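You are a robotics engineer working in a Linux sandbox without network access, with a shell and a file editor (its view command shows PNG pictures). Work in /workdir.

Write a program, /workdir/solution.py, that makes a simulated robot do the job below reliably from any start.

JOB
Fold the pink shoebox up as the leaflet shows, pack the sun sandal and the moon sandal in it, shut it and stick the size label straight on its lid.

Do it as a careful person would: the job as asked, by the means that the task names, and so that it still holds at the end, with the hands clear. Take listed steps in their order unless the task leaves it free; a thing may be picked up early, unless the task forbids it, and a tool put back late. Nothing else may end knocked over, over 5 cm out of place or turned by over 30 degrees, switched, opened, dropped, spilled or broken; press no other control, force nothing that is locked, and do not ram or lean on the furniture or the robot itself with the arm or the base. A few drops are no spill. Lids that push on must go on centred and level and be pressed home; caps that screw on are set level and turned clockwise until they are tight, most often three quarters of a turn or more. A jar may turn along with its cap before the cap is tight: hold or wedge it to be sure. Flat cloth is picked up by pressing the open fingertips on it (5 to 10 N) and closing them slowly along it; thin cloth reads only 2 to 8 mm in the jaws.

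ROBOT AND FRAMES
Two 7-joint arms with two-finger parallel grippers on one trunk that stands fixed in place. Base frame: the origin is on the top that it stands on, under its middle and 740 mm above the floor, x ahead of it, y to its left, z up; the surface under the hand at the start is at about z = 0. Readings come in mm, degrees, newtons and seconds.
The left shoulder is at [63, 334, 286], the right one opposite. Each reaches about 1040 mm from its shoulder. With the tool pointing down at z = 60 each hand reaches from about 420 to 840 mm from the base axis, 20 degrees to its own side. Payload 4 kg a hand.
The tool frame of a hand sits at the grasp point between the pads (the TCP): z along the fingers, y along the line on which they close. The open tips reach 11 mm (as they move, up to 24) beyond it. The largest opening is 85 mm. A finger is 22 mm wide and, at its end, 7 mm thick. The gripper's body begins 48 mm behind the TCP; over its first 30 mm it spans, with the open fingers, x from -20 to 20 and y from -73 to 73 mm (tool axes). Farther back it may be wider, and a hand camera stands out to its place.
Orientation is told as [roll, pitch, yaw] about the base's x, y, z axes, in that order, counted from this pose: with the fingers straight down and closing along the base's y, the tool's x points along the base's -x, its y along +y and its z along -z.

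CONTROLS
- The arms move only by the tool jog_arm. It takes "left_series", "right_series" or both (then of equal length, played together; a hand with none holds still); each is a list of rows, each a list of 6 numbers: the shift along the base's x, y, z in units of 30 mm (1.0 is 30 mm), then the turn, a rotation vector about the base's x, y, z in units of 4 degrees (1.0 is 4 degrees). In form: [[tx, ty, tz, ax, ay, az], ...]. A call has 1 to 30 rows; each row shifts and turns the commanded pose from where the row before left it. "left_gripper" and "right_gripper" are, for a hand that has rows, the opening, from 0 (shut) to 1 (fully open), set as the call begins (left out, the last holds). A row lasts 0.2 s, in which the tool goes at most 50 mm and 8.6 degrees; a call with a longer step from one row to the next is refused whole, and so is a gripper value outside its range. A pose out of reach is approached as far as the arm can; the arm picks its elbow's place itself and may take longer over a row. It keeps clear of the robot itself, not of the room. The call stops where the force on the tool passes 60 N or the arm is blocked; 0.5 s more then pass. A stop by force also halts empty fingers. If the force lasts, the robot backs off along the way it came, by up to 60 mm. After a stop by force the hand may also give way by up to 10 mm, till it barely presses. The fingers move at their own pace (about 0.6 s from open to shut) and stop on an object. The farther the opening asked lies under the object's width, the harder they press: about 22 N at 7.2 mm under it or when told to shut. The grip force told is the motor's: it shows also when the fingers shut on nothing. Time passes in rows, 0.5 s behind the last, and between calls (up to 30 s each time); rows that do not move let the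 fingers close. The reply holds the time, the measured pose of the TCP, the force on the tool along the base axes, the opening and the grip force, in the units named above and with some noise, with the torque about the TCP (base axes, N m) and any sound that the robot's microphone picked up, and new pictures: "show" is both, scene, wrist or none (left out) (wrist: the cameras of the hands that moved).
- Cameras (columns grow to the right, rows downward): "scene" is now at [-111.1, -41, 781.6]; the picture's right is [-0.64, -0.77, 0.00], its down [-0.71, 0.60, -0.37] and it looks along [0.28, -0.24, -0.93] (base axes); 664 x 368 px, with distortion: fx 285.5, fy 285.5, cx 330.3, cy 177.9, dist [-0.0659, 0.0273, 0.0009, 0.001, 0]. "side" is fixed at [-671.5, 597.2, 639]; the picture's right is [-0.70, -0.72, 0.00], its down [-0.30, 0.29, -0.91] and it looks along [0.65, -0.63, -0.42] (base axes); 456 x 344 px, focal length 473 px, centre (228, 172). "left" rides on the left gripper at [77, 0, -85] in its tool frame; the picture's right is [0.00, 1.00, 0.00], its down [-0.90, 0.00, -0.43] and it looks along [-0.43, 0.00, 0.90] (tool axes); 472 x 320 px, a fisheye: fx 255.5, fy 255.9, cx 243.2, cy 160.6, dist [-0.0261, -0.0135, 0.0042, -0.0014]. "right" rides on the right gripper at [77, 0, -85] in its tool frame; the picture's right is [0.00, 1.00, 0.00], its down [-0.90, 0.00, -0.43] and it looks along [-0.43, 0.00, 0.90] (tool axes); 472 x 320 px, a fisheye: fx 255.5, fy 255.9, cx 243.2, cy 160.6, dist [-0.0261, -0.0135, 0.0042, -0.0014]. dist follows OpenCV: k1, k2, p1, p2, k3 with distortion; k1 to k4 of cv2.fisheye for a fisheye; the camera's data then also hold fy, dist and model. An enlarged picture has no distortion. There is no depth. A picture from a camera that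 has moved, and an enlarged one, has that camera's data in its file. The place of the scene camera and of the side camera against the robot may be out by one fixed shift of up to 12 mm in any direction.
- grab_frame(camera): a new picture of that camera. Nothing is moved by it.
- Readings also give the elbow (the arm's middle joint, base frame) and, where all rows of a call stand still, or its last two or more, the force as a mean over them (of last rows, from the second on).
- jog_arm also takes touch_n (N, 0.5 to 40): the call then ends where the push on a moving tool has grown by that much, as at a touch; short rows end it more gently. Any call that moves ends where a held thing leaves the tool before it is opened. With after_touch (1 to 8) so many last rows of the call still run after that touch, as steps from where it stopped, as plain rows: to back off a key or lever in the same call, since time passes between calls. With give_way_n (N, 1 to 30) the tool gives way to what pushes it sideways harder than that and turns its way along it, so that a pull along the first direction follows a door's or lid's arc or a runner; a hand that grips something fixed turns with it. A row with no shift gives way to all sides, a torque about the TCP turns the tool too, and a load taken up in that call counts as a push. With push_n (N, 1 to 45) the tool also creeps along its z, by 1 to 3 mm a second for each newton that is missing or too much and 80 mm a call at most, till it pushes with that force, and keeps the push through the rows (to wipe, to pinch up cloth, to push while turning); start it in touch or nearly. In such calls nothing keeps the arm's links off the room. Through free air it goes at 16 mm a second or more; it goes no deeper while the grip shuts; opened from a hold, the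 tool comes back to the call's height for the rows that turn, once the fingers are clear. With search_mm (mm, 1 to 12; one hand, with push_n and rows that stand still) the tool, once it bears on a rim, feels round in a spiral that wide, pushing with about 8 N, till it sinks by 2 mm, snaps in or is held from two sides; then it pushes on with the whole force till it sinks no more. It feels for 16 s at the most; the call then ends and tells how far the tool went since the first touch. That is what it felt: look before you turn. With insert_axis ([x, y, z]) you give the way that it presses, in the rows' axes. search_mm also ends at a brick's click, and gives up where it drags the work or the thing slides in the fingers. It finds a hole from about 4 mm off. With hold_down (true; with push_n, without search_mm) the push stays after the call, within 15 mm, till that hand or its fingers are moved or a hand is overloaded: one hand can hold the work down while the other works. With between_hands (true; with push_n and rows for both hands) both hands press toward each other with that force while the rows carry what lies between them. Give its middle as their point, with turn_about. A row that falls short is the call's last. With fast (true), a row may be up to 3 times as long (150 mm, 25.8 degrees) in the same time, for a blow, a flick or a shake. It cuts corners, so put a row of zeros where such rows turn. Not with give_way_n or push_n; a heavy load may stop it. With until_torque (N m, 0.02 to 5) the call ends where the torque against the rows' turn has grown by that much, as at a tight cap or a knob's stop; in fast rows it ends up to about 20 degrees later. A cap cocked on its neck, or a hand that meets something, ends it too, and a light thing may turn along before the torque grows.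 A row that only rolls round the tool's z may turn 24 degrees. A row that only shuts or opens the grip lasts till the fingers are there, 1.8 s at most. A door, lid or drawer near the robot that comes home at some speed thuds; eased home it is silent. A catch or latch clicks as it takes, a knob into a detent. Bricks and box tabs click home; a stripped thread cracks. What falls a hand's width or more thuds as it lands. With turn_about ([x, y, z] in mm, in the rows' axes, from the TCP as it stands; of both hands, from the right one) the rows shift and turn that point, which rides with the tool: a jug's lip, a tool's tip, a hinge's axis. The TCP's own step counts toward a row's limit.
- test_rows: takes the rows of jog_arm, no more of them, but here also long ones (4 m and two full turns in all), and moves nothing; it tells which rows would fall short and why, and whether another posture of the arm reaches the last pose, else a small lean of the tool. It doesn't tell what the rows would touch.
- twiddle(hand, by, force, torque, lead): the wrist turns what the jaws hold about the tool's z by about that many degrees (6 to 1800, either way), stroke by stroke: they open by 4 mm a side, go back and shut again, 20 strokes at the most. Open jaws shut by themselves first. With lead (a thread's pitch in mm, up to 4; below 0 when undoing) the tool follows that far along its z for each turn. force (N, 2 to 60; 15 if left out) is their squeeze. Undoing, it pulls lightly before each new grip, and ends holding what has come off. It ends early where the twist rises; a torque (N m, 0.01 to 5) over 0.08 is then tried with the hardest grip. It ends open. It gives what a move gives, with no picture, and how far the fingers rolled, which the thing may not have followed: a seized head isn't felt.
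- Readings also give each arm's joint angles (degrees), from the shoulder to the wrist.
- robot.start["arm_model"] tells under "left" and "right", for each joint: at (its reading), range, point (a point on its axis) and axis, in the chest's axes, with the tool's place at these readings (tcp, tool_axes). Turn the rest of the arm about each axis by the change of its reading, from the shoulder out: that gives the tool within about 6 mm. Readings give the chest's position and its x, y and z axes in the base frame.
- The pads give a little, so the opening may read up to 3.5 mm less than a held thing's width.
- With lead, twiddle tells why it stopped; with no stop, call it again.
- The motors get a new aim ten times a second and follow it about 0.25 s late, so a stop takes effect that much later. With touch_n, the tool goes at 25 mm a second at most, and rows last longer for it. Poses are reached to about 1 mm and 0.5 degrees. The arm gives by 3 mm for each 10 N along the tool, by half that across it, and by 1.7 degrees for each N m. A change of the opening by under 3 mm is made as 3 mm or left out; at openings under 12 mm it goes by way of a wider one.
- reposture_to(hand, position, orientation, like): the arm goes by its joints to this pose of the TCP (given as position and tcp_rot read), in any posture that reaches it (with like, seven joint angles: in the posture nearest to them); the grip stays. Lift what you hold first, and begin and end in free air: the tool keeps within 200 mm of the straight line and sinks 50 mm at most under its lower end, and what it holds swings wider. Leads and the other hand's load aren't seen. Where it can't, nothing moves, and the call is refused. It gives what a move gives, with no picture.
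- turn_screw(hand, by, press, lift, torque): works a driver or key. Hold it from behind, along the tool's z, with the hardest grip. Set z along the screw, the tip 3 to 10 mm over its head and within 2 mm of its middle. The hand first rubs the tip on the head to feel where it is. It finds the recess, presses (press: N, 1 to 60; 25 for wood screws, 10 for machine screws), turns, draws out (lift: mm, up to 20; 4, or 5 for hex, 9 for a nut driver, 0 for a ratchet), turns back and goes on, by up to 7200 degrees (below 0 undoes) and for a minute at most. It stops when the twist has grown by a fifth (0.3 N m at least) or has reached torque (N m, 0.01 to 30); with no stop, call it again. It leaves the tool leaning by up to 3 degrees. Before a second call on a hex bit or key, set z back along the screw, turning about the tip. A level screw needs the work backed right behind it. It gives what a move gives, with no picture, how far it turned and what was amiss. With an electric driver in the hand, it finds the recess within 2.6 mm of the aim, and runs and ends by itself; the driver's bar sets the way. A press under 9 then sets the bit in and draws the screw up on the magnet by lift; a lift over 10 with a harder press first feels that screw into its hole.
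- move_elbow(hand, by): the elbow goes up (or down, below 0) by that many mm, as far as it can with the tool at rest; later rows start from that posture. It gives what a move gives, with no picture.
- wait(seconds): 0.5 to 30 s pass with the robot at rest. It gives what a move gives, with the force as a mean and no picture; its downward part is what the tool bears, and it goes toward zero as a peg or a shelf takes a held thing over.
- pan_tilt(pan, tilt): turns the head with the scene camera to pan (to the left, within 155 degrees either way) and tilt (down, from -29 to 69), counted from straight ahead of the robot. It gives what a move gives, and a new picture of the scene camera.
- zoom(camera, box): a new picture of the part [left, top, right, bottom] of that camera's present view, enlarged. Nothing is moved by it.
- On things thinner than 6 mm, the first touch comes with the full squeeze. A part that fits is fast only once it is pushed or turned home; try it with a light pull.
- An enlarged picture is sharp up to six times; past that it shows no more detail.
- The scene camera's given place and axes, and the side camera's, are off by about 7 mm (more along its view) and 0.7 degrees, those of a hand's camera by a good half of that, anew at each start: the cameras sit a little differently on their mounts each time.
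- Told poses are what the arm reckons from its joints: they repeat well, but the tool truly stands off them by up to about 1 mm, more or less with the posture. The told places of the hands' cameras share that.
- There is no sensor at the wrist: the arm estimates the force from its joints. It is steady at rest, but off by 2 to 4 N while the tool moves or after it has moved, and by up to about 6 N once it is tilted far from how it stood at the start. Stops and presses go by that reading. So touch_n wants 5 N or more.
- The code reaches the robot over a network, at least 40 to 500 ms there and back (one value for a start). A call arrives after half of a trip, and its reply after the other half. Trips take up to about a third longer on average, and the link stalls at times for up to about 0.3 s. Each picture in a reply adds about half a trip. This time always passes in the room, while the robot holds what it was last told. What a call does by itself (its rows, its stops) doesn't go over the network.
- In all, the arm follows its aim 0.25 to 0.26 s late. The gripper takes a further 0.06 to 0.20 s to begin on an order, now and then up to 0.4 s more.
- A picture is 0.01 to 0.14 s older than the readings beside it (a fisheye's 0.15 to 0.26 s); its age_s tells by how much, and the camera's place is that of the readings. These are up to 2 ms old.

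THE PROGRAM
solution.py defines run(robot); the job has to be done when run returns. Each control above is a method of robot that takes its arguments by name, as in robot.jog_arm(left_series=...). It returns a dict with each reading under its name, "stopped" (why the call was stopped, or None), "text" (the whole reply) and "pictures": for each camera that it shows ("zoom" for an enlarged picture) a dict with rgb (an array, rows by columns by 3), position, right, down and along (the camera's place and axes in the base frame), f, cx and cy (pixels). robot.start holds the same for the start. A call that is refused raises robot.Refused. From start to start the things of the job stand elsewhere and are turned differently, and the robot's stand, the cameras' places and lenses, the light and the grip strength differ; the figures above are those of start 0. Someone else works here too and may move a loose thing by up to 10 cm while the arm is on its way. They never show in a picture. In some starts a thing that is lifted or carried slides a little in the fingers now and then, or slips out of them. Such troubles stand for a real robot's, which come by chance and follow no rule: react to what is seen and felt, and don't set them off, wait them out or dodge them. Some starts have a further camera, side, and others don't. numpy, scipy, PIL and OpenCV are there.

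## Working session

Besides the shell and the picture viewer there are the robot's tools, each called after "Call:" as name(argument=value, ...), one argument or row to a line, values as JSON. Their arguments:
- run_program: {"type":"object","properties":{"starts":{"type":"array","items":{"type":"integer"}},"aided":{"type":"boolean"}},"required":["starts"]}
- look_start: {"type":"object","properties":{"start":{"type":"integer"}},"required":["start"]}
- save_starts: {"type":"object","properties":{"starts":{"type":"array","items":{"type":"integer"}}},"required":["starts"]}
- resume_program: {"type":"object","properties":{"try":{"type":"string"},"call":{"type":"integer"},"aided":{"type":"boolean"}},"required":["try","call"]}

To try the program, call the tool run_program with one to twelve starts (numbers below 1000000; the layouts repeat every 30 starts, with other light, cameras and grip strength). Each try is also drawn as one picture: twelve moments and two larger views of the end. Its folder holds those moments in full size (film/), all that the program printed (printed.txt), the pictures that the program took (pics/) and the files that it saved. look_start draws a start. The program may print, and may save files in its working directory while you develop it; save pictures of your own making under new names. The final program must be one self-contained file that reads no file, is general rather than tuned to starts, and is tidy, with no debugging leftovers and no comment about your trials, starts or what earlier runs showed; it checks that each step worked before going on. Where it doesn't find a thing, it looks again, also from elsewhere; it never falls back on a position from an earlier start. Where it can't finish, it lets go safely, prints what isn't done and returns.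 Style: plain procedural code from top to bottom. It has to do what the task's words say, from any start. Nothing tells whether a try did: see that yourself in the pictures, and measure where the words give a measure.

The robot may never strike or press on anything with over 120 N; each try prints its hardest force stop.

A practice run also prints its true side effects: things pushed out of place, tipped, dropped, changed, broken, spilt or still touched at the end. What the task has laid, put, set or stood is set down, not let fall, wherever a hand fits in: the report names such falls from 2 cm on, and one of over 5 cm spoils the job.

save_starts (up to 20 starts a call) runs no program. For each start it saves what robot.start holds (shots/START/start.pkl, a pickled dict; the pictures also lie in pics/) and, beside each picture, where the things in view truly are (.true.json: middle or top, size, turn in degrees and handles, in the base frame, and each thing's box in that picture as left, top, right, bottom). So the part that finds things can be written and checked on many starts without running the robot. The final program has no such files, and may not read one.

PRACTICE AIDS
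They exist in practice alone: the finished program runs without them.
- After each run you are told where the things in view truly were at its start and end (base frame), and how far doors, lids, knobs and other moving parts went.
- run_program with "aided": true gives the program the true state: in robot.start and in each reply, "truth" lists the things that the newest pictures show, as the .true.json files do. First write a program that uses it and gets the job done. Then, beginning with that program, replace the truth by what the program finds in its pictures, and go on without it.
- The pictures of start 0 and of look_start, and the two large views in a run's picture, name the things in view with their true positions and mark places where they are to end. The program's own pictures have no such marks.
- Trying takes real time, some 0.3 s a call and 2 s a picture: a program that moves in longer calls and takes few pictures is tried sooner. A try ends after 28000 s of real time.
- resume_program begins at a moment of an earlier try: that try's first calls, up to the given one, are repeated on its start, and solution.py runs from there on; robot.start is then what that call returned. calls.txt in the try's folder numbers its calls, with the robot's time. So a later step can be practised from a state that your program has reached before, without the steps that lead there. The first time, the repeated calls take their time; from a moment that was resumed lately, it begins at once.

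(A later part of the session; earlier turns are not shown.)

Call:
run_program(
  starts=[159,180,181,182,183,184,185,186,187,188,189],
)

```text
start 159: the program ran to its end; ended at 1280 s after 655 calls; force stops 0; side effects: none; picture: runs/088_start159/film.png
truly, at the start (base frame, mm): pink shoebox middle [325.0, 481.0, 1.0], turned 93.0 degrees; sun sandal middle [117.0, 98.0, 14.0], turned 53.0 degrees; pink shoebox inside top [321.0, 480.0, 2.0], turned 93.0 degrees; moon sandal middle [283.0, 156.0, 14.0], turned 85.0 degrees; size label middle [150.0, 672.0, 75.0], turned 66.0 degrees; pink shoebox front wall middle [419.0, 486.0, 1.0], turned to 0.0 degrees (shut 90.0, open 0.0); pink shoebox right front ear middle [411.0, 598.0, 1.0], turned to -0.0 degrees (shut 90.0, open 0.0); pink shoebox left front ear middle [424.0, 373.0, 1.0], turned to -0.0 degrees (shut 90.0, open 0.0); pink shoebox right outer wall middle [319.0, 603.0, 1.0], turned to -0.0 degrees (shut 90.0, open 0.0); pink shoebox right wall top middle [317.0, 639.0, 1.0], turned to 0.0 degrees (shut 90.0, open 0.0); pink shoebox left outer wall middle [332.0, 358.0, 1.0], turned to -0.0 degrees (shut 90.0, open 0.0); pink shoebox right inner wall middle [315.0, 675.0, 1.0], turned to 0.0 degrees (shut 90.0, open 0.0); pink shoebox left wall top middle [334.0, 322.0, 1.0], turned to 0.0 degrees (shut 90.0, open 0.0); pink shoebox back wall middle [231.0, 476.0, 1.0], turned to -0.0 degrees (shut 90.0, open 0.0); pink shoebox right back ear middle [227.0, 588.0, 1.0], turned to 0.0 degrees (shut 90.0, open 0.0); pink shoebox left inner wall middle [336.0, 286.0, 1.0], turned to 0.0 degrees (shut 90.0, open 0.0)
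truly, at the end (base frame, mm): pink shoebox middle [422.0, 147.0, 1.0], turned 88.0 degrees; sun sandal middle [387.0, 147.0, 16.0], turned -179.0 degrees; pink shoebox inside top [418.0, 147.0, 2.0], turned 88.0 degrees; moon sandal middle [449.0, 140.0, 16.0], turned 176.0 degrees; size label middle [423.0, 165.0, 68.0], turned 88.0 degrees; pink shoebox right wall top middle [425.0, 233.0, 69.0], turned to 94.5 degrees (shut 90.0, open 0.0); pink shoebox right front ear middle [459.0, 231.0, 34.0], turned to 89.5 degrees (shut 90.0, open 0.0); pink shoebox right lid wing middle [425.0, 224.0, 41.0], turned to 96.1 degrees (shut 90.0, open 0.0); pink shoebox right outer wall middle [425.0, 235.0, 35.0], turned to 89.6 degrees (shut 90.0, open 0.0); pink shoebox right inner wall middle [425.0, 230.0, 35.0], turned to 84.9 degrees (shut 90.0, open 0.0); pink shoebox lid middle [422.0, 147.0, 67.0], turned to 90.9 degrees (shut 90.0, open 0.0); pink shoebox right back ear middle [393.0, 234.0, 33.0], turned to 89.6 degrees (shut 90.0, open 0.0); pink shoebox front wall middle [483.0, 144.0, 35.0], turned to 89.2 degrees (shut 90.0, open 0.0); pink shoebox tuck flap middle [481.0, 145.0, 34.0], turned to 88.7 degrees (shut 90.0, open 0.0); pink shoebox left wall top middle [419.0, 60.0, 69.0], turned to 91.1 degrees (shut 90.0, open 0.0); pink shoebox left front ear middle [453.0, 59.0, 34.0], turned to 89.5 degrees (shut 90.0, open 0.0)
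truly, parts that move: pink shoebox front wall turns from 90 (shut) to 0 (open) degrees: 0 at the start, 0 to 161.4 on the way, 89.2 at the end; pink shoebox right front ear turns from 90 (shut) to 0 (open) degrees: -0 at the start, -71.4 to 148.1 on the way, 89.5 at the end; pink shoebox left front ear turns from 90 (shut) to 0 (open) degrees: -0 at the start, -71.4 to 148 on the way, 89.5 at the end; pink shoebox right outer wall turns from 90 (shut) to 0 (open) degrees: -0 at the start, -0.1 to 90.5 on the way, 89.6 at the end; pink shoebox right wall top turns from 90 (shut) to 0 (open) degrees: 0 at the start, -0.4 to 96.2 on the way, 94.5 at the end; pink shoebox left outer wall turns from 90 (shut) to 0 (open) degrees: -0 at the start, -0 to 90.5 on the way, 89.6 at the end; pink shoebox right inner wall turns from 90 (shut) to 0 (open) degrees: 0 at the start, -0.2 to 138.8 on the way, 84.9 at the end; pink shoebox left wall top turns from 90 (shut) to 0 (open) degrees: 0 at the start, 0 to 94.3 on the way, 91.1 at the end
Trying again: the hands find no way to the work.

start 180: the program ran to its end; ended at 1442 s after 652 calls; force stops 0; side effects: none; picture: runs/088_start180/film.png
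truly, at the start (base frame, mm): pink shoebox middle [16.0, -159.0, 1.0], turned -90.0 degrees; sun sandal middle [286.0, 121.0, 14.0], turned 87.0 degrees; pink shoebox inside top [20.0, -159.0, 2.0], turned -90.0 degrees; moon sandal middle [219.0, 12.0, 14.0], turned 88.0 degrees; size label middle [193.0, -541.0, 75.0], turned -59.0 degrees; leaflet middle [510.0, -146.0, 133.0], turned -89.0 degrees; pink shoebox tuck flap middle [293.0, -159.0, 1.0], turned to -0.0 degrees (shut 90.0, open 0.0); pink shoebox left lid wing middle [204.0, -53.0, 1.0], turned to 0.0 degrees (shut 90.0, open 0.0); label feeder middle [224.0, -522.0, 38.0], turned -59.0 degrees; pink shoebox lid middle [203.0, -159.0, 1.0], turned to -0.0 degrees (shut 90.0, open 0.0); pink shoebox left back ear middle [109.0, -46.0, 1.0], turned to 0.0 degrees (shut 90.0, open 0.0); sample box lid middle [353.0, -825.0, 16.0], turned 0.0 degrees; pink shoebox back wall middle [110.0, -159.0, 1.0], turned to -0.0 degrees (shut 90.0, open 0.0); pink shoebox right lid wing middle [204.0, -265.0, 1.0], turned to 0.0 degrees (shut 90.0, open 0.0); pink shoebox left wall top middle [16.0, 0.0, 1.0], turned to 0.0 degrees (shut 90.0, open 0.0); heel tip carton middle [558.0, -850.0, 12.0], turned -180.0 degrees
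truly, at the end (base frame, mm): pink shoebox middle [245.0, 111.0, 1.0], turned -129.0 degrees; sun sandal middle [275.0, 92.0, 16.0], turned -35.0 degrees; size label middle [235.0, 96.0, 68.0], turned -129.0 degrees; pink shoebox right wall top middle [191.0, 44.0, 69.0], turned to 86.1 degrees (shut 90.0, open 0.0); pink shoebox lid middle [245.0, 110.0, 67.0], turned to 91.5 degrees (shut 90.0, open 0.0); pink shoebox right lid wing middle [197.0, 51.0, 41.0], turned to 96.7 degrees (shut 90.0, open 0.0); pink shoebox right inner wall middle [193.0, 46.0, 36.0], turned to 93.3 degrees (shut 90.0, open 0.0); pink shoebox right outer wall middle [189.0, 42.0, 35.0], turned to 89.6 degrees (shut 90.0, open 0.0); pink shoebox back wall middle [291.0, 73.0, 35.0], turned to 90.5 degrees (shut 90.0, open 0.0); pink shoebox left wall top middle [299.0, 178.0, 69.0], turned to 92.9 degrees (shut 90.0, open 0.0); pink shoebox right front ear middle [165.0, 65.0, 34.0], turned to 89.5 degrees (shut 90.0, open 0.0); pink shoebox front wall middle [198.0, 149.0, 35.0], turned to 89.4 degrees (shut 90.0, open 0.0); pink shoebox tuck flap middle [200.0, 147.0, 34.0], turned to 88.1 degrees (shut 90.0, open 0.0); pink shoebox left inner wall middle [297.0, 176.0, 35.0], turned to 86.5 degrees (shut 90.0, open 0.0); pink shoebox left back ear middle [324.0, 157.0, 33.0], turned to 89.5 degrees (shut 90.0, open 0.0); pink shoebox left outer wall middle [300.0, 180.0, 35.0], turned to 89.6 degrees (shut 90.0, open 0.0)
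truly, parts that move: pink shoebox tuck flap turns from 90 (shut) to 0 (open) degrees: -0 at the start, -0 to 143.8 on the way, 88.1 at the end; pink shoebox left lid wing turns from 90 (shut) to 0 (open) degrees: 0 at the start, -1.1 to 164.7 on the way, 96.4 at the end; pink shoebox lid turns from 90 (shut) to 0 (open) degrees: -0 at the start, -89 to 91.5 on the way, 91.5 at the end; pink shoebox left back ear turns from 90 (shut) to 0 (open) degrees: 0 at the start, -4.2 to 148.7 on the way, 89.5 at the end; pink shoebox back wall turns from 90 (shut) to 0 (open) degrees: -0 at the start, -0.1 to 139.8 on the way, 90.5 at the end; pink shoebox right lid wing turns from 90 (shut) to 0 (open) degrees: 0 at the start, -1.5 to 165 on the way, 96.7 at the end; pink shoebox left wall top turns from 90 (shut) to 0 (open) degrees: 0 at the start, 0 to 94.8 on the way, 92.9 at the end; pink shoebox right back ear turns from 90 (shut) to 0 (open) degrees: 0 at the start, -4.2 to 148 on the way, 89.5 at the end

start 181: the program ran to its end; ended at 1128 s after 579 calls; force stops 0; side effects: none; picture: runs/088_start181/film.png
truly, at the start (base frame, mm): pink shoebox middle [233.0, -439.0, 1.0], turned -37.0 degrees; sun sandal middle [34.0, -117.0, 14.0], turned -53.0 degrees; pink shoebox inside top [236.0, -436.0, 2.0], turned -37.0 degrees; moon sandal middle [160.0, -142.0, 14.0], turned -43.0 degrees; size label middle [514.0, -546.0, 75.0], turned -55.0 degrees; leaflet middle [502.0, -64.0, 133.0], turned -51.0 degrees; label feeder middle [545.0, -525.0, 38.0], turned -55.0 degrees; pink shoebox right inner wall middle [388.0, -557.0, 1.0], turned to 0.0 degrees (shut 90.0, open 0.0); pink shoebox right wall top middle [360.0, -535.0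, 1.0], turned to 0.0 degrees (shut 90.0, open 0.0); pink shoebox right outer wall middle [331.0, -513.0, 1.0], turned to -0.0 degrees (shut 90.0, open 0.0); pink shoebox tuck flap middle [400.0, -219.0, 1.0], turned to -0.0 degrees (shut 90.0, open 0.0); pink shoebox right back ear middle [379.0, -433.0, 1.0], turned to 0.0 degrees (shut 90.0, open 0.0); pink shoebox right front ear middle [267.0, -581.0, 1.0], turned to -0.0 degrees (shut 90.0, open 0.0); pink shoebox right lid wing middle [431.0, -353.0, 1.0], turned to 0.0 degrees (shut 90.0, open 0.0); pink shoebox back wall middle [290.0, -364.0, 1.0], turned to -0.0 degrees (shut 90.0, open 0.0); pink shoebox lid middle [346.0, -290.0, 1.0], turned to -0.0 degrees (shut 90.0, open 0.0)
truly, at the end (base frame, mm): pink shoebox middle [318.0, -449.0, 1.0], turned -22.0 degrees; sun sandal middle [340.0, -438.0, 16.0], turned -115.0 degrees; pink shoebox inside top [320.0, -445.0, 2.0], turned -22.0 degrees; moon sandal middle [316.0, -481.0, 16.0], turned -118.0 degrees; size label middle [337.0, -455.0, 71.0], turned -22.0 degrees; leaflet middle [502.0, -64.0, 133.0], turned -51.0 degrees; pink shoebox tuck flap middle [296.0, -503.0, 39.0], turned to 91.2 degrees (shut 90.0, open 0.0); pink shoebox front wall middle [295.0, -505.0, 35.0], turned to 89.2 degrees (shut 90.0, open 0.0); pink shoebox right wall top middle [398.0, -482.0, 69.0], turned to 92.6 degrees (shut 90.0, open 0.0); pink shoebox right front ear middle [385.0, -513.0, 34.0], turned to 89.5 degrees (shut 90.0, open 0.0); pink shoebox lid middle [318.0, -449.0, 69.0], turned to 88.4 degrees (shut 90.0, open 0.0); pink shoebox right lid wing middle [390.0, -480.0, 44.0], turned to 92.7 degrees (shut 90.0, open 0.0); pink shoebox right inner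 wall middle [395.0, -480.0, 35.0], turned to 86.8 degrees (shut 90.0, open 0.0); pink shoebox right outer wall middle [400.0, -482.0, 35.0], turned to 89.6 degrees (shut 90.0, open 0.0); pink shoebox left wall top middle [238.0, -416.0, 69.0], turned to 90.6 degrees (shut 90.0, open 0.0); pink shoebox left front ear middle [226.0, -448.0, 34.0], turned to 89.5 degrees (shut 90.0, open 0.0)
truly, parts that move: pink shoebox right inner wall turns from 90 (shut) to 0 (open) degrees: 0 at the start, 0 to 139.8 on the way, 86.8 at the end; pink shoebox right wall top turns from 90 (shut) to 0 (open) degrees: 0 at the start, 0 to 96.2 on the way, 92.6 at the end; pink shoebox right outer wall turns from 90 (shut) to 0 (open) degrees: -0 at the start, -0.1 to 90.5 on the way, 89.6 at the end; pink shoebox tuck flap turns from 90 (shut) to 0 (open) degrees: -0 at the start, -0 to 141 on the way, 91.2 at the end; pink shoebox right back ear turns from 90 (shut) to 0 (open) degrees: 0 at the start, -6.3 to 148.8 on the way, 89.6 at the end; pink shoebox right front ear turns from 90 (shut) to 0 (open) degrees: -0 at the start, -72.8 to 144 on the way, 89.5 at the end; pink shoebox right lid wing turns from 90 (shut) to 0 (open) degrees: 0 at the start, -1.6 to 163.8 on the way, 92.7 at the end; pink shoebox back wall turns from 90 (shut) to 0 (open) degrees: -0 at the start, -0.1 to 141.1 on the way, 91.1 at the end

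start 182: the program ran to its end; ended at 1664 s after 731 calls; force stops 0; side effects: none; picture: runs/088_start182/film.png
truly, at the start (base frame, mm): pink shoebox middle [19.0, 177.0, 1.0], turned -95.0 degrees; sun sandal middle [319.0, 433.0, 14.0], turned -133.0 degrees; pink shoebox inside top [23.0, 177.0, 2.0], turned -95.0 degrees; moon sandal middle [257.0, 274.0, 16.0], turned -85.0 degrees; size label middle [246.0, -160.0, 75.0], turned -112.0 degrees; leaflet middle [499.0, -9.0, 133.0], turned -90.0 degrees; pink shoebox tuck flap middle [295.0, 155.0, 1.0], turned to 0.0 degrees (shut 90.0, open 0.0); pink shoebox right lid wing middle [198.0, 56.0, 1.0], turned to 0.0 degrees (shut 90.0, open 0.0); label feeder middle [280.0, -174.0, 38.0], turned -112.0 degrees; pink shoebox lid middle [206.0, 162.0, 1.0], turned to -0.0 degrees (shut 90.0, open 0.0); orange t-shirt middle [205.0, 754.0, 26.0], its own corners (two of the hem, then the upper outer ends) [[223.0, 746.0, 1.0], [188.0, 805.0, 1.0], [167.0, 841.0, 5.0], [271.0, 681.0, 1.0]], the middle of its top edge [204.0, 869.0, 1.0], 24% lying open; pink shoebox right back ear middle [103.0, 57.0, 1.0], turned to -0.0 degrees (shut 90.0, open 0.0); pink shoebox left lid wing middle [215.0, 267.0, 1.0], turned to -0.0 degrees (shut 90.0, open 0.0); pink shoebox back wall middle [113.0, 169.0, 1.0], turned to -0.0 degrees (shut 90.0, open 0.0)
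truly, at the end (base frame, mm): pink shoebox middle [340.0, 461.0, 1.0], turned 38.0 degrees; sun sandal middle [318.0, 485.0, 16.0], turned 126.0 degrees; pink shoebox inside top [337.0, 464.0, 2.0], turned 38.0 degrees; moon sandal middle [354.0, 442.0, 16.0], turned -54.0 degrees; size label middle [356.0, 474.0, 68.0], turned 38.0 degrees; orange t-shirt middle [205.0, 754.0, 26.0], its own corners (two of the hem, then the upper outer ends) [[223.0, 746.0, 1.0], [188.0, 805.0, 1.0], [167.0, 841.0, 5.0], [271.0, 681.0, 1.0]], the middle of its top edge [204.0, 869.0, 1.0], 24% lying open; leaflet middle [500.0, -9.0, 133.0], turned -90.0 degrees; pink shoebox right wall top middle [408.0, 514.0, 69.0], turned to 88.4 degrees (shut 90.0, open 0.0); pink shoebox right back ear middle [388.0, 540.0, 33.0], turned to 89.6 degrees (shut 90.0, open 0.0); pink shoebox back wall middle [304.0, 508.0, 35.0], turned to 91.1 degrees (shut 90.0, open 0.0); pink shoebox lid middle [340.0, 461.0, 67.0], turned to 90.9 degrees (shut 90.0, open 0.0); pink shoebox right lid wing middle [401.0, 508.0, 41.0], turned to 97.4 degrees (shut 90.0, open 0.0); label feeder middle [280.0, -174.0, 38.0], turned -112.0 degrees; pink shoebox right outer wall middle [410.0, 516.0, 35.0], turned to 89.6 degrees (shut 90.0, open 0.0); pink shoebox right inner wall middle [406.0, 512.0, 36.0], turned to 91.0 degrees (shut 90.0, open 0.0); pink shoebox right front ear middle [429.0, 488.0, 34.0], turned to 89.5 degrees (shut 90.0, open 0.0)
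truly, parts that move: pink shoebox tuck flap turns from 90 (shut) to 0 (open) degrees: 0 at the start, -0.1 to 138.7 on the way, 88.7 at the end; pink shoebox right lid wing turns from 90 (shut) to 0 (open) degrees: 0 at the start, -1.4 to 166.1 on the way, 97.4 at the end; pink shoebox lid turns from 90 (shut) to 0 (open) degrees: -0 at the start, -89.7 to 91.3 on the way, 90.9 at the end; pink shoebox right back ear turns from 90 (shut) to 0 (open) degrees: -0 at the start, -3 to 147.7 on the way, 89.6 at the end; pink shoebox left lid wing turns from 90 (shut) to 0 (open) degrees: -0 at the start, -1.1 to 164 on the way, 95.8 at the end; pink shoebox back wall turns from 90 (shut) to 0 (open) degrees: -0 at the start, -0.1 to 138.9 on the way, 91.1 at the end; pink shoebox left back ear turns from 90 (shut) to 0 (open) degrees: 0 at the start, -4.6 to 148.3 on the way, 89.6 at the end; pink shoebox right outer wall turns from 90 (shut) to 0 (open) degrees: -0 at the start, -0.1 to 90.5 on the way, 89.6 at the end

start 183: the program ran to its end; ended at 1754 s after 748 calls; force stops 1, the hardest at 60 N; side effects: none; picture: runs/088_start183/film.png
truly, at the start (base frame, mm): pink shoebox middle [306.0, 490.0, 1.0], turned 173.0 degrees; sun sandal middle [332.0, 55.0, 14.0], turned -19.0 degrees; pink shoebox inside top [305.0, 486.0, 2.0], turned 173.0 degrees; moon sandal middle [38.0, 145.0, 14.0], turned -13.0 degrees; size label middle [299.0, 723.0, 75.0], turned 101.0 degrees; pink shoebox left outer wall middle [427.0, 474.0, 1.0], turned to -0.0 degrees (shut 90.0, open 0.0); pink shoebox tuck flap middle [271.0, 216.0, 1.0], turned to -0.0 degrees (shut 90.0, open 0.0); pink shoebox left front ear middle [430.0, 567.0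, 1.0], turned to -0.0 degrees (shut 90.0, open 0.0); pink shoebox front wall middle [318.0, 583.0, 1.0], turned to 0.0 degrees (shut 90.0, open 0.0); pink shoebox left wall top middle [463.0, 469.0, 1.0], turned to 0.0 degrees (shut 90.0, open 0.0); pink shoebox left back ear middle [406.0, 384.0, 1.0], turned to 0.0 degrees (shut 90.0, open 0.0); pink shoebox back wall middle [294.0, 396.0, 1.0], turned to -0.0 degrees (shut 90.0, open 0.0); pink shoebox left inner wall middle [499.0, 465.0, 1.0], turned to 0.0 degrees (shut 90.0, open 0.0); pink shoebox left lid wing middle [387.0, 290.0, 1.0], turned to 0.0 degrees (shut 90.0, open 0.0); label feeder middle [263.0, 716.0, 38.0], turned 101.0 degrees; pink shoebox right outer wall middle [185.0, 506.0, 1.0], turned to -0.0 degrees (shut 90.0, open 0.0)
truly, at the end (base frame, mm): pink shoebox middle [358.0, 142.0, 1.0], turned -45.0 degrees; sun sandal middle [381.0, 164.0, 16.0], turned 41.0 degrees; pink shoebox inside top [360.0, 145.0, 2.0], turned -45.0 degrees; moon sandal middle [343.0, 124.0, 16.0], turned 42.0 degrees; size label middle [372.0, 131.0, 68.0], turned -45.0 degrees; pink shoebox lid middle [358.0, 142.0, 67.0], turned to 91.1 degrees (shut 90.0, open 0.0); pink shoebox right wall top middle [419.0, 82.0, 69.0], turned to 88.7 degrees (shut 90.0, open 0.0); pink shoebox left wall top middle [296.0, 203.0, 69.0], turned to 93.9 degrees (shut 90.0, open 0.0); pink shoebox front wall middle [315.0, 99.0, 35.0], turned to 89.4 degrees (shut 90.0, open 0.0); pink shoebox tuck flap middle [317.0, 101.0, 34.0], turned to 88.5 degrees (shut 90.0, open 0.0); pink shoebox right lid wing middle [412.0, 88.0, 41.0], turned to 96.6 degrees (shut 90.0, open 0.0); pink shoebox left lid wing middle [303.0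, 197.0, 41.0], turned to 96.2 degrees (shut 90.0, open 0.0); pink shoebox right front ear middle [395.0, 58.0, 34.0], turned to 89.5 degrees (shut 90.0, open 0.0); pink shoebox right inner wall middle [417.0, 84.0, 36.0], turned to 90.7 degrees (shut 90.0, open 0.0); pink shoebox right outer wall middle [420.0, 80.0, 35.0], turned to 89.6 degrees (shut 90.0, open 0.0); pink shoebox left front ear middle [273.0, 179.0, 34.0], turned to 89.5 degrees (shut 90.0, open 0.0)
truly, parts that move: pink shoebox left outer wall turns from 90 (shut) to 0 (open) degrees: -0 at the start, -0 to 90.5 on the way, 89.6 at the end; pink shoebox tuck flap turns from 90 (shut) to 0 (open) degrees: -0 at the start, -0 to 141.9 on the way, 88.5 at the end; pink shoebox left front ear turns from 90 (shut) to 0 (open) degrees: -0 at the start, -71.3 to 148.9 on the way, 89.5 at the end; pink shoebox front wall turns from 90 (shut) to 0 (open) degrees: 0 at the start, 0 to 161.5 on the way, 89.4 at the end; pink shoebox left wall top turns from 90 (shut) to 0 (open) degrees: 0 at the start, -0.4 to 95.5 on the way, 93.9 at the end; pink shoebox left back ear turns from 90 (shut) to 0 (open) degrees: 0 at the start, -3.4 to 148.1 on the way, 89.6 at the end; pink shoebox back wall turns from 90 (shut) to 0 (open) degrees: -0 at the start, -0.1 to 136.8 on the way, 90.9 at the end; pink shoebox left inner wall turns from 90 (shut) to 0 (open) degrees: 0 at the start, -0.1 to 139.4 on the way, 85.5 at the end
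Trying again: the box does not come to a place where the hands can work on it.

start 184: the program ran to its end; ended at 1702 s after 827 calls; force stops 0; side effects: none; picture: runs/088_start184/film.png
truly, at the start (base frame, mm): pink shoebox middle [44.0, -161.0, 1.0], turned -97.0 degrees; sun sandal middle [218.0, 209.0, 14.0], turned 67.0 degrees; pink shoebox inside top [48.0, -161.0, 2.0], turned -97.0 degrees; moon sandal middle [238.0, 77.0, 14.0], turned -104.0 degrees; size label middle [269.0, -348.0, 75.0], turned -100.0 degrees; leaflet middle [497.0, -59.0, 133.0], turned -91.0 degrees; sample box lid middle [353.0, -725.0, 16.0], turned 0.0 degrees; heel tip carton middle [558.0, -750.0, 12.0], turned -180.0 degrees; pink shoebox tuck flap middle [319.0, -195.0, 1.0], turned to -0.0 degrees (shut 90.0, open 0.0); label feeder middle [306.0, -354.0, 38.0], turned -100.0 degrees; pink shoebox left lid wing middle [244.0, -79.0, 1.0], turned to 0.0 degrees (shut 90.0, open 0.0); pink shoebox lid middle [230.0, -184.0, 1.0], turned to -0.0 degrees (shut 90.0, open 0.0); leaflet middle [572.0, -1050.0, 223.0], turned -90.0 degrees
truly, at the end (base frame, mm): pink shoebox middle [282.0, 274.0, 1.0], turned -173.0 degrees; sun sandal middle [287.0, 241.0, 16.0], turned -81.0 degrees; moon sandal middle [280.0, 298.0, 16.0], turned -85.0 degrees; size label middle [263.0, 267.0, 68.0], turned -176.0 degrees; leaflet middle [497.0, -59.0, 133.0], turned -91.0 degrees; pink shoebox left wall top middle [367.0, 284.0, 69.0], turned to 93.4 degrees (shut 90.0, open 0.0); pink shoebox left front ear middle [363.0, 318.0, 34.0], turned to 89.5 degrees (shut 90.0, open 0.0); pink shoebox lid middle [282.0, 274.0, 67.0], turned to 90.9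 degrees (shut 90.0, open 0.0); pink shoebox left lid wing middle [358.0, 284.0, 41.0], turned to 96.7 degrees (shut 90.0, open 0.0); pink shoebox front wall middle [275.0, 334.0, 35.0], turned to 89.2 degrees (shut 90.0, open 0.0); pink shoebox left outer wall middle [370.0, 285.0, 35.0], turned to 89.6 degrees (shut 90.0, open 0.0); pink shoebox tuck flap middle [275.0, 332.0, 34.0], turned to 88.8 degrees (shut 90.0, open 0.0); pink shoebox left inner wall middle [365.0, 284.0, 35.0], turned to 86.0 degrees (shut 90.0, open 0.0); pink shoebox left back ear middle [371.0, 252.0, 33.0], turned to 89.6 degrees (shut 90.0, open 0.0); pink shoebox right wall top middle [196.0, 264.0, 69.0], turned to 86.9 degrees (shut 90.0, open 0.0); orange t-shirt middle [206.0, 554.0, 26.0], its own corners (two of the hem, then the upper outer ends) [[223.0, 546.0, 1.0], [189.0, 605.0, 1.0], [167.0, 641.0, 5.0], [274.0, 487.0, 1.0]], the middle of its top edge [205.0, 669.0, 1.0], 24% lying open
truly, parts that move: pink shoebox tuck flap turns from 90 (shut) to 0 (open) degrees: -0 at the start, -0 to 142.5 on the way, 88.8 at the end; pink shoebox left lid wing turns from 90 (shut) to 0 (open) degrees: 0 at the start, -1.4 to 165 on the way, 96.7 at the end; pink shoebox lid turns from 90 (shut) to 0 (open) degrees: -0 at the start, -88.9 to 91 on the way, 90.9 at the end; pink shoebox back wall turns from 90 (shut) to 0 (open) degrees: -0 at the start, -0.1 to 137.6 on the way, 91.1 at the end; pink shoebox left back ear turns from 90 (shut) to 0 (open) degrees: 0 at the start, -2.6 to 149.1 on the way, 89.6 at the end; pink shoebox right back ear turns from 90 (shut) to 0 (open) degrees: 0 at the start, -6 to 148.1 on the way, 89.6 at the end; pink shoebox right lid wing turns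 from 90 (shut) to 0 (open) degrees: 0 at the start, -1.6 to 165.5 on the way, 96.7 at the end; pink shoebox left outer wall turns from 90 (shut) to 0 (open) degrees: -0 at the start, -0.1 to 90.4 on the way, 89.6 at the end

start 185: the program ran to its end; ended at 1402 s after 680 calls; force stops 0; side effects: none; picture: runs/088_start185/film.png
truly, at the start (base frame, mm): pink shoebox middle [270.0, -400.0, 1.0], turned -24.0 degrees; sun sandal middle [291.0, -60.0, 14.0], turned 99.0 degrees; pink shoebox inside top [271.0, -396.0, 2.0], turned -24.0 degrees; moon sandal middle [152.0, -174.0, 14.0], turned -40.0 degrees; size label middle [596.0, -519.0, 75.0], turned -71.0 degrees; leaflet middle [611.0, -85.0, 133.0], turned -48.0 degrees; pink shoebox right inner wall middle [447.0, -480.0, 1.0], turned to 0.0 degrees (shut 90.0, open 0.0); pink shoebox right wall top middle [414.0, -465.0, 1.0], turned to 0.0 degrees (shut 90.0, open 0.0); pink shoebox right outer wall middle [381.0, -450.0, 1.0], turned to -0.0 degrees (shut 90.0, open 0.0); pink shoebox right back ear middle [410.0, -362.0, 1.0], turned to 0.0 degrees (shut 90.0, open 0.0); pink shoebox right front ear middle [335.0, -530.0, 1.0], turned to -0.0 degrees (shut 90.0, open 0.0); label feeder middle [630.0, -506.0, 38.0], turned -71.0 degrees; pink shoebox right lid wing middle [443.0, -272.0, 1.0], turned to 0.0 degrees (shut 90.0, open 0.0); pink shoebox back wall middle [308.0, -314.0, 1.0], turned to -0.0 degrees (shut 90.0, open 0.0); pink shoebox front wall middle [231.0, -485.0, 1.0], turned to 0.0 degrees (shut 90.0, open 0.0); pink shoebox tuck flap middle [383.0, -148.0, 1.0], turned to -0.0 degrees (shut 90.0, open 0.0)
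truly, at the end (base frame, mm): pink shoebox middle [359.0, -313.0, 1.0], turned 49.0 degrees; sun sandal middle [338.0, -292.0, 16.0], turned -43.0 degrees; pink shoebox inside top [356.0, -311.0, 2.0], turned 49.0 degrees; moon sandal middle [382.0, -329.0, 16.0], turned -41.0 degrees; size label middle [366.0, -293.0, 69.0], turned 49.0 degrees; pink shoebox right wall top middle [415.0, -248.0, 69.0], turned to 90.1 degrees (shut 90.0, open 0.0); pink shoebox lid middle [359.0, -313.0, 67.0], turned to 90.9 degrees (shut 90.0, open 0.0); pink shoebox right lid wing middle [409.0, -255.0, 41.0], turned to 96.8 degrees (shut 90.0, open 0.0); pink shoebox right back ear middle [390.0, -227.0, 33.0], turned to 89.6 degrees (shut 90.0, open 0.0); pink shoebox right inner wall middle [413.0, -250.0, 36.0], turned to 89.3 degrees (shut 90.0, open 0.0); pink shoebox right outer wall middle [417.0, -246.0, 35.0], turned to 89.6 degrees (shut 90.0, open 0.0); pink shoebox right front ear middle [441.0, -270.0, 34.0], turned to 89.5 degrees (shut 90.0, open 0.0); pink shoebox back wall middle [314.0, -275.0, 35.0], turned to 91.1 degrees (shut 90.0, open 0.0); pink shoebox left wall top middle [303.0, -379.0, 69.0], turned to 94.4 degrees (shut 90.0, open 0.0); pink shoebox front wall middle [405.0, -353.0, 35.0], turned to 89.2 degrees (shut 90.0, open 0.0); pink shoebox tuck flap middle [403.0, -351.0, 34.0], turned to 88.7 degrees (shut 90.0, open 0.0)
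truly, parts that move: pink shoebox right inner wall turns from 90 (shut) to 0 (open) degrees: 0 at the start, 0 to 138.7 on the way, 89.3 at the end; pink shoebox right wall top turns from 90 (shut) to 0 (open) degrees: 0 at the start, -0.3 to 92.6 on the way, 90.1 at the end; pink shoebox right outer wall turns from 90 (shut) to 0 (open) degrees: -0 at the start, -0.1 to 90.5 on the way, 89.6 at the end; pink shoebox right back ear turns from 90 (shut) to 0 (open) degrees: 0 at the start, -6.1 to 148.6 on the way, 89.6 at the end; pink shoebox right front ear turns from 90 (shut) to 0 (open) degrees: -0 at the start, -74.5 to 141.7 on the way, 89.5 at the end; pink shoebox right lid wing turns from 90 (shut) to 0 (open) degrees: 0 at the start, -1.4 to 165.8 on the way, 96.8 at the end; pink shoebox back wall turns from 90 (shut) to 0 (open) degrees: -0 at the start, -0.1 to 140.1 on the way, 91.1 at the end; pink shoebox front wall turns from 90 (shut) to 0 (open) degrees: 0 at the start, 0 to 162.6 on the way, 89.2 at the end

start 186: the program ran to its end; ended at 1356 s after 702 calls; force stops 0; side effects: none; picture: runs/088_start186/film.png
truly, at the start (base frame, mm): pink shoebox middle [267.0, -380.0, 1.0], turned -58.0 degrees; sun sandal middle [166.0, -23.0, 14.0], turned -90.0 degrees; pink shoebox inside top [271.0, -378.0, 2.0], turned -58.0 degrees; moon sandal middle [269.0, -95.0, 14.0], turned -52.0 degrees; size label middle [531.0, -489.0, 75.0], turned -70.0 degrees; label feeder middle [565.0, -477.0, 38.0], turned -70.0 degrees; pink shoebox right back ear middle [406.0, -426.0, 1.0], turned to 0.0 degrees (shut 90.0, open 0.0); pink shoebox right lid wing middle [483.0, -369.0, 1.0], turned to 0.0 degrees (shut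 90.0, open 0.0); pink shoebox right wall top middle [352.0, -514.0, 1.0], turned to 0.0 degrees (shut 90.0, open 0.0); pink shoebox right outer wall middle [333.0, -483.0, 1.0], turned to -0.0 degrees (shut 90.0, open 0.0); pink shoebox right inner wall middle [372.0, -544.0, 1.0], turned to 0.0 degrees (shut 90.0, open 0.0); pink shoebox back wall middle [347.0, -330.0, 1.0], turned to -0.0 degrees (shut 90.0, open 0.0); pink shoebox lid middle [425.0, -280.0, 1.0], turned to -0.0 degrees (shut 90.0, open 0.0); leaflet middle [573.0, -82.0, 133.0], turned -49.0 degrees; pink shoebox right front ear middle [250.0, -525.0, 1.0], turned to -0.0 degrees (shut 90.0, open 0.0); pink shoebox tuck flap middle [501.0, -232.0, 1.0], turned to -0.0 degrees (shut 90.0, open 0.0)
truly, at the end (base frame, mm): pink shoebox middle [355.0, -367.0, 1.0], turned -23.0 degrees; sun sandal middle [367.0, -336.0, 16.0], turned 65.0 degrees; pink shoebox inside top [356.0, -363.0, 2.0], turned -23.0 degrees; moon sandal middle [348.0, -386.0, 16.0], turned -115.0 degrees; size label middle [374.0, -372.0, 68.0], turned -24.0 degrees; pink shoebox right wall top middle [434.0, -401.0, 69.0], turned to 93.1 degrees (shut 90.0, open 0.0); pink shoebox lid middle [355.0, -367.0, 67.0], turned to 91.2 degrees (shut 90.0, open 0.0); pink shoebox right lid wing middle [427.0, -398.0, 41.0], turned to 92.5 degrees (shut 90.0, open 0.0); pink shoebox right front ear middle [421.0, -432.0, 34.0], turned to 89.5 degrees (shut 90.0, open 0.0); pink shoebox right inner wall middle [431.0, -400.0, 35.0], turned to 86.3 degrees (shut 90.0, open 0.0); pink shoebox front wall middle [331.0, -422.0, 35.0], turned to 89.4 degrees (shut 90.0, open 0.0); pink shoebox right outer wall middle [436.0, -402.0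, 35.0], turned to 89.6 degrees (shut 90.0, open 0.0); pink shoebox tuck flap middle [332.0, -420.0, 34.0], turned to 88.4 degrees (shut 90.0, open 0.0); pink shoebox left wall top middle [275.0, -333.0, 69.0], turned to 90.2 degrees (shut 90.0, open 0.0); pink shoebox right back ear middle [447.0, -371.0, 33.0], turned to 89.6 degrees (shut 90.0, open 0.0); pink shoebox back wall middle [378.0, -312.0, 35.0], turned to 90.8 degrees (shut 90.0, open 0.0)
truly, parts that move: pink shoebox right back ear turns from 90 (shut) to 0 (open) degrees: 0 at the start, -5.7 to 148.6 on the way, 89.6 at the end; pink shoebox right lid wing turns from 90 (shut) to 0 (open) degrees: 0 at the start, -1.6 to 159.2 on the way, 92.5 at the end; pink shoebox right wall top turns from 90 (shut) to 0 (open) degrees: 0 at the start, -0.2 to 95.7 on the way, 93.1 at the end; pink shoebox right outer wall turns from 90 (shut) to 0 (open) degrees: -0 at the start, -0.1 to 90.5 on the way, 89.6 at the end; pink shoebox right inner wall turns from 90 (shut) to 0 (open) degrees: 0 at the start, 0 to 139.5 on the way, 86.3 at the end; pink shoebox back wall turns from 90 (shut) to 0 (open) degrees: -0 at the start, -0.1 to 140.7 on the way, 90.8 at the end; pink shoebox lid turns from 90 (shut) to 0 (open) degrees: -0 at the start, -90.2 to 91.2 on the way, 91.2 at the end; pink shoebox right front ear turns from 90 (shut) to 0 (open) degrees: -0 at the start, -74.3 to 146.7 on the way, 89.5 at the end

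start 187: the program ran to its end; ended at 1318 s after 670 calls; force stops 0; side effects: none; picture: runs/088_start187/film.png
truly, at the start (base frame, mm): pink shoebox middle [23.0, -157.0, 1.0], turned -90.0 degrees; sun sandal middle [202.0, 158.0, 14.0], turned -129.0 degrees; pink shoebox inside top [27.0, -158.0, 2.0], turned -90.0 degrees; moon sandal middle [236.0, 27.0, 14.0], turned -74.0 degrees; size label middle [227.0, -425.0, 75.0], turned -96.0 degrees; leaflet middle [451.0, -245.0, 133.0], turned -92.0 degrees; label feeder middle [264.0, -428.0, 38.0], turned -96.0 degrees; pink shoebox tuck flap middle [300.0, -159.0, 1.0], turned to -0.0 degrees (shut 90.0, open 0.0); heel tip carton middle [508.0, -800.0, 12.0], turned -180.0 degrees; sample box lid middle [303.0, -775.0, 16.0], turned 0.0 degrees; pink shoebox right lid wing middle [211.0, -264.0, 1.0], turned to 0.0 degrees (shut 90.0, open 0.0); pink shoebox left lid wing middle [212.0, -53.0, 1.0], turned to 0.0 degrees (shut 90.0, open 0.0)
truly, at the end (base frame, mm): pink shoebox middle [219.0, -89.0, 1.0], turned 113.0 degrees; sun sandal middle [184.0, -85.0, 16.0], turned -163.0 degrees; pink shoebox inside top [216.0, -90.0, 2.0], turned 113.0 degrees; moon sandal middle [243.0, -74.0, 16.0], turned 21.0 degrees; size label middle [212.0, -71.0, 68.0], turned 113.0 degrees; pink shoebox right wall top middle [186.0, -9.0, 69.0], turned to 92.6 degrees (shut 90.0, open 0.0); pink shoebox lid middle [220.0, -89.0, 67.0], turned to 90.9 degrees (shut 90.0, open 0.0); pink shoebox right lid wing middle [188.0, -15.0, 41.0], turned to 89.6 degrees (shut 90.0, open 0.0); pink shoebox left wall top middle [253.0, -168.0, 69.0], turned to 91.5 degrees (shut 90.0, open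 0.0); pink shoebox right front ear middle [217.0, 4.0, 34.0], turned to 89.5 degrees (shut 90.0, open 0.0); pink shoebox right inner wall middle [187.0, -12.0, 35.0], turned to 86.8 degrees (shut 90.0, open 0.0); pink shoebox right outer wall middle [185.0, -7.0, 35.0], turned to 89.6 degrees (shut 90.0, open 0.0); pink shoebox front wall middle [275.0, -65.0, 35.0], turned to 89.2 degrees (shut 90.0, open 0.0); pink shoebox tuck flap middle [273.0, -66.0, 34.0], turned to 88.7 degrees (shut 90.0, open 0.0); pink shoebox right back ear middle [156.0, -22.0, 33.0], turned to 89.6 degrees (shut 90.0, open 0.0); pink shoebox back wall middle [165.0, -112.0, 35.0], turned to 91.1 degrees (shut 90.0, open 0.0)
truly, parts that move: pink shoebox tuck flap turns from 90 (shut) to 0 (open) degrees: -0 at the start, -0 to 144 on the way, 88.7 at the end; pink shoebox right lid wing turns from 90 (shut) to 0 (open) degrees: 0 at the start, -1.6 to 164.7 on the way, 89.6 at the end; pink shoebox left lid wing turns from 90 (shut) to 0 (open) degrees: 0 at the start, -1.6 to 163.5 on the way, 95.2 at the end; pink shoebox back wall turns from 90 (shut) to 0 (open) degrees: -0 at the start, -0 to 142.5 on the way, 91.1 at the end; pink shoebox lid turns from 90 (shut) to 0 (open) degrees: -0 at the start, -91.4 to 91 on the way, 90.9 at the end; pink shoebox right back ear turns from 90 (shut) to 0 (open) degrees: 0 at the start, -8.8 to 148.4 on the way, 89.6 at the end; pink shoebox left back ear turns from 90 (shut) to 0 (open) degrees: 0 at the start, -8.8 to 148.2 on the way, 89.6 at the end; pink shoebox right outer wall turns from 90 (shut) to 0 (open) degrees: -0 at the start, -0.1 to 90.5 on the way, 89.6 at the end

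start 188: the program ran to its end; ended at 1180 s after 615 calls; force stops 0; side effects: none; picture: runs/088_start188/film.png
truly, at the start (base frame, mm): pink shoebox middle [244.0, -376.0, 1.0], turned -43.0 degrees; sun sandal middle [72.0, -157.0, 14.0], turned 119.0 degrees; pink shoebox inside top [247.0, -373.0, 2.0], turned -43.0 degrees; moon sandal middle [296.0, -61.0, 14.0], turned 22.0 degrees; size label middle [593.0, -443.0, 75.0], turned -71.0 degrees; pink shoebox right inner wall middle [387.0, -508.0, 1.0], turned to 0.0 degrees (shut 90.0, open 0.0); pink shoebox right wall top middle [361.0, -484.0, 1.0], turned to 0.0 degrees (shut 90.0, open 0.0); pink shoebox right outer wall middle [334.0, -459.0, 1.0], turned to -0.0 degrees (shut 90.0, open 0.0); pink shoebox right front ear middle [264.0, -520.0, 1.0], turned to -0.0 degrees (shut 90.0, open 0.0); label feeder middle [628.0, -431.0, 38.0], turned -71.0 degrees; pink shoebox right back ear middle [390.0, -385.0, 1.0], turned to 0.0 degrees (shut 90.0, open 0.0); pink shoebox tuck flap middle [433.0, -173.0, 1.0], turned to -0.0 degrees (shut 90.0, open 0.0); pink shoebox left lid wing middle [295.0, -166.0, 1.0], turned to 0.0 degrees (shut 90.0, open 0.0); leaflet middle [630.0, -143.0, 133.0], turned -45.0 degrees; pink shoebox lid middle [372.0, -239.0, 1.0], turned to -0.0 degrees (shut 90.0, open 0.0); pink shoebox right lid wing middle [450.0, -310.0, 1.0], turned to 0.0 degrees (shut 90.0, open 0.0)
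truly, at the end (base frame, mm): pink shoebox middle [372.0, -336.0, 1.0], turned -33.0 degrees; sun sandal middle [395.0, -310.0, 16.0], turned 56.0 degrees; pink shoebox inside top [374.0, -332.0, 2.0], turned -33.0 degrees; moon sandal middle [357.0, -357.0, 16.0], turned 54.0 degrees; size label middle [389.0, -344.0, 68.0], turned -32.0 degrees; pink shoebox right wall top middle [445.0, -382.0, 69.0], turned to 93.4 degrees (shut 90.0, open 0.0); pink shoebox lid middle [372.0, -335.0, 67.0], turned to 91.5 degrees (shut 90.0, open 0.0); pink shoebox right lid wing middle [437.0, -377.0, 41.0], turned to 95.7 degrees (shut 90.0, open 0.0); pink shoebox right front ear middle [426.0, -410.0, 34.0], turned to 89.5 degrees (shut 90.0, open 0.0); pink shoebox front wall middle [339.0, -386.0, 35.0], turned to 89.4 degrees (shut 90.0, open 0.0); pink shoebox tuck flap middle [341.0, -384.0, 34.0], turned to 88.1 degrees (shut 90.0, open 0.0); pink shoebox right inner wall middle [442.0, -380.0, 35.0], turned to 86.0 degrees (shut 90.0, open 0.0); pink shoebox right outer wall middle [447.0, -383.0, 35.0], turned to 89.6 degrees (shut 90.0, open 0.0); pink shoebox left wall top middle [299.0, -289.0, 69.0], turned to 90.4 degrees (shut 90.0, open 0.0); pink shoebox right back ear middle [462.0, -354.0, 33.0], turned to 89.5 degrees (shut 90.0, open 0.0); pink shoebox left lid wing middle [307.0, -294.0, 41.0], turned to 96.6 degrees (shut 90.0, open 0.0)
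truly, parts that move: pink shoebox right inner wall turns from 90 (shut) to 0 (open) degrees: 0 at the start, 0 to 138.9 on the way, 86 at the end; pink shoebox right wall top turns from 90 (shut) to 0 (open) degrees: 0 at the start, 0 to 96 on the way, 93.4 at the end; pink shoebox right outer wall turns from 90 (shut) to 0 (open) degrees: -0 at the start, -0.1 to 90.5 on the way, 89.6 at the end; pink shoebox right front ear turns from 90 (shut) to 0 (open) degrees: -0 at the start, -73.8 to 147.4 on the way, 89.5 at the end; pink shoebox right back ear turns from 90 (shut) to 0 (open) degrees: 0 at the start, -4 to 148.2 on the way, 89.5 at the end; pink shoebox tuck flap turns from 90 (shut) to 0 (open) degrees: -0 at the start, -0 to 140.8 on the way, 88.1 at the end; pink shoebox left lid wing turns from 90 (shut) to 0 (open) degrees: 0 at the start, -1.4 to 165.3 on the way, 96.6 at the end; pink shoebox lid turns from 90 (shut) to 0 (open) degrees: -0 at the start, -88.6 to 91.5 on the way, 91.5 at the end

start 189: the program ran to its end; ended at 1426 s after 726 calls; force stops 0; side effects: none; picture: runs/088_start189/film.png
truly, at the start (base frame, mm): pink shoebox middle [325.0, 481.0, 1.0], turned 93.0 degrees; sun sandal middle [117.0, 98.0, 14.0], turned 53.0 degrees; pink shoebox inside top [321.0, 480.0, 2.0], turned 93.0 degrees; moon sandal middle [283.0, 156.0, 14.0], turned 85.0 degrees; size label middle [150.0, 672.0, 75.0], turned 66.0 degrees; pink shoebox right front ear middle [411.0, 598.0, 1.0], turned to -0.0 degrees (shut 90.0, open 0.0); pink shoebox right wall top middle [317.0, 639.0, 1.0], turned to 0.0 degrees (shut 90.0, open 0.0); pink shoebox right outer wall middle [319.0, 603.0, 1.0], turned to -0.0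 degrees (shut 90.0, open 0.0); pink shoebox right inner wall middle [315.0, 675.0, 1.0], turned to 0.0 degrees (shut 90.0, open 0.0); pink shoebox front wall middle [419.0, 486.0, 1.0], turned to 0.0 degrees (shut 90.0, open 0.0); pink shoebox right back ear middle [227.0, 588.0, 1.0], turned to 0.0 degrees (shut 90.0, open 0.0); pink shoebox back wall middle [231.0, 476.0, 1.0], turned to -0.0 degrees (shut 90.0, open 0.0); pink shoebox left front ear middle [424.0, 373.0, 1.0], turned to -0.0 degrees (shut 90.0, open 0.0); label feeder middle [116.0, 687.0, 38.0], turned 66.0 degrees; pink shoebox left outer wall middle [332.0, 358.0, 1.0], turned to -0.0 degrees (shut 90.0, open 0.0); pink shoebox right lid wing middle [132.0, 576.0, 1.0], turned to 0.0 degrees (shut 90.0, open 0.0)
truly, at the end (base frame, mm): pink shoebox middle [350.0, 170.0, 1.0], turned -41.0 degrees; sun sandal middle [367.0, 193.0, 16.0], turned -131.0 degrees; pink shoebox inside top [352.0, 173.0, 2.0], turned -41.0 degrees; moon sandal middle [333.0, 153.0, 16.0], turned 48.0 degrees; size label middle [367.0, 160.0, 68.0], turned -41.0 degrees; pink shoebox right wall top middle [415.0, 114.0, 69.0], turned to 93.6 degrees (shut 90.0, open 0.0); pink shoebox lid middle [350.0, 170.0, 67.0], turned to 91.1 degrees (shut 90.0, open 0.0); pink shoebox right back ear middle [436.0, 139.0, 33.0], turned to 89.6 degrees (shut 90.0, open 0.0); pink shoebox right lid wing middle [408.0, 120.0, 41.0], turned to 96.3 degrees (shut 90.0, open 0.0); pink shoebox right outer wall middle [417.0, 112.0, 35.0], turned to 89.6 degrees (shut 90.0, open 0.0); pink shoebox right inner wall middle [413.0, 116.0, 35.0], turned to 85.8 degrees (shut 90.0, open 0.0); pink shoebox back wall middle [388.0, 215.0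, 35.0], turned to 90.9 degrees (shut 90.0, open 0.0); pink shoebox right front ear middle [393.0, 89.0, 34.0], turned to 89.5 degrees (shut 90.0, open 0.0); pink shoebox left wall top middle [284.0, 226.0, 69.0], turned to 94.0 degrees (shut 90.0, open 0.0); pink shoebox tuck flap middle [312.0, 126.0, 34.0], turned to 88.5 degrees (shut 90.0, open 0.0); pink shoebox front wall middle [310.0, 124.0, 35.0], turned to 89.5 degrees (shut 90.0, open 0.0)
truly, parts that move: pink shoebox right front ear turns from 90 (shut) to 0 (open) degrees: -0 at the start, -69.8 to 148.4 on the way, 89.5 at the end; pink shoebox right wall top turns from 90 (shut) to 0 (open) degrees: 0 at the start, -0.1 to 95 on the way, 93.6 at the end; pink shoebox right outer wall turns from 90 (shut) to 0 (open) degrees: -0 at the start, -0.1 to 90.4 on the way, 89.6 at the end; pink shoebox right inner wall turns from 90 (shut) to 0 (open) degrees: 0 at the start, -0.1 to 139.1 on the way, 85.8 at the end; pink shoebox front wall turns from 90 (shut) to 0 (open) degrees: 0 at the start, 0 to 161.1 on the way, 89.5 at the end; pink shoebox right back ear turns from 90 (shut) to 0 (open) degrees: 0 at the start, -8.5 to 147.7 on the way, 89.6 at the end; pink shoebox back wall turns from 90 (shut) to 0 (open) degrees: -0 at the start, -0.1 to 142.3 on the way, 90.9 at the end; pink shoebox left front ear turns from 90 (shut) to 0 (open) degrees: -0 at the start, -69.8 to 137 on the way, 89.5 at the end
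```

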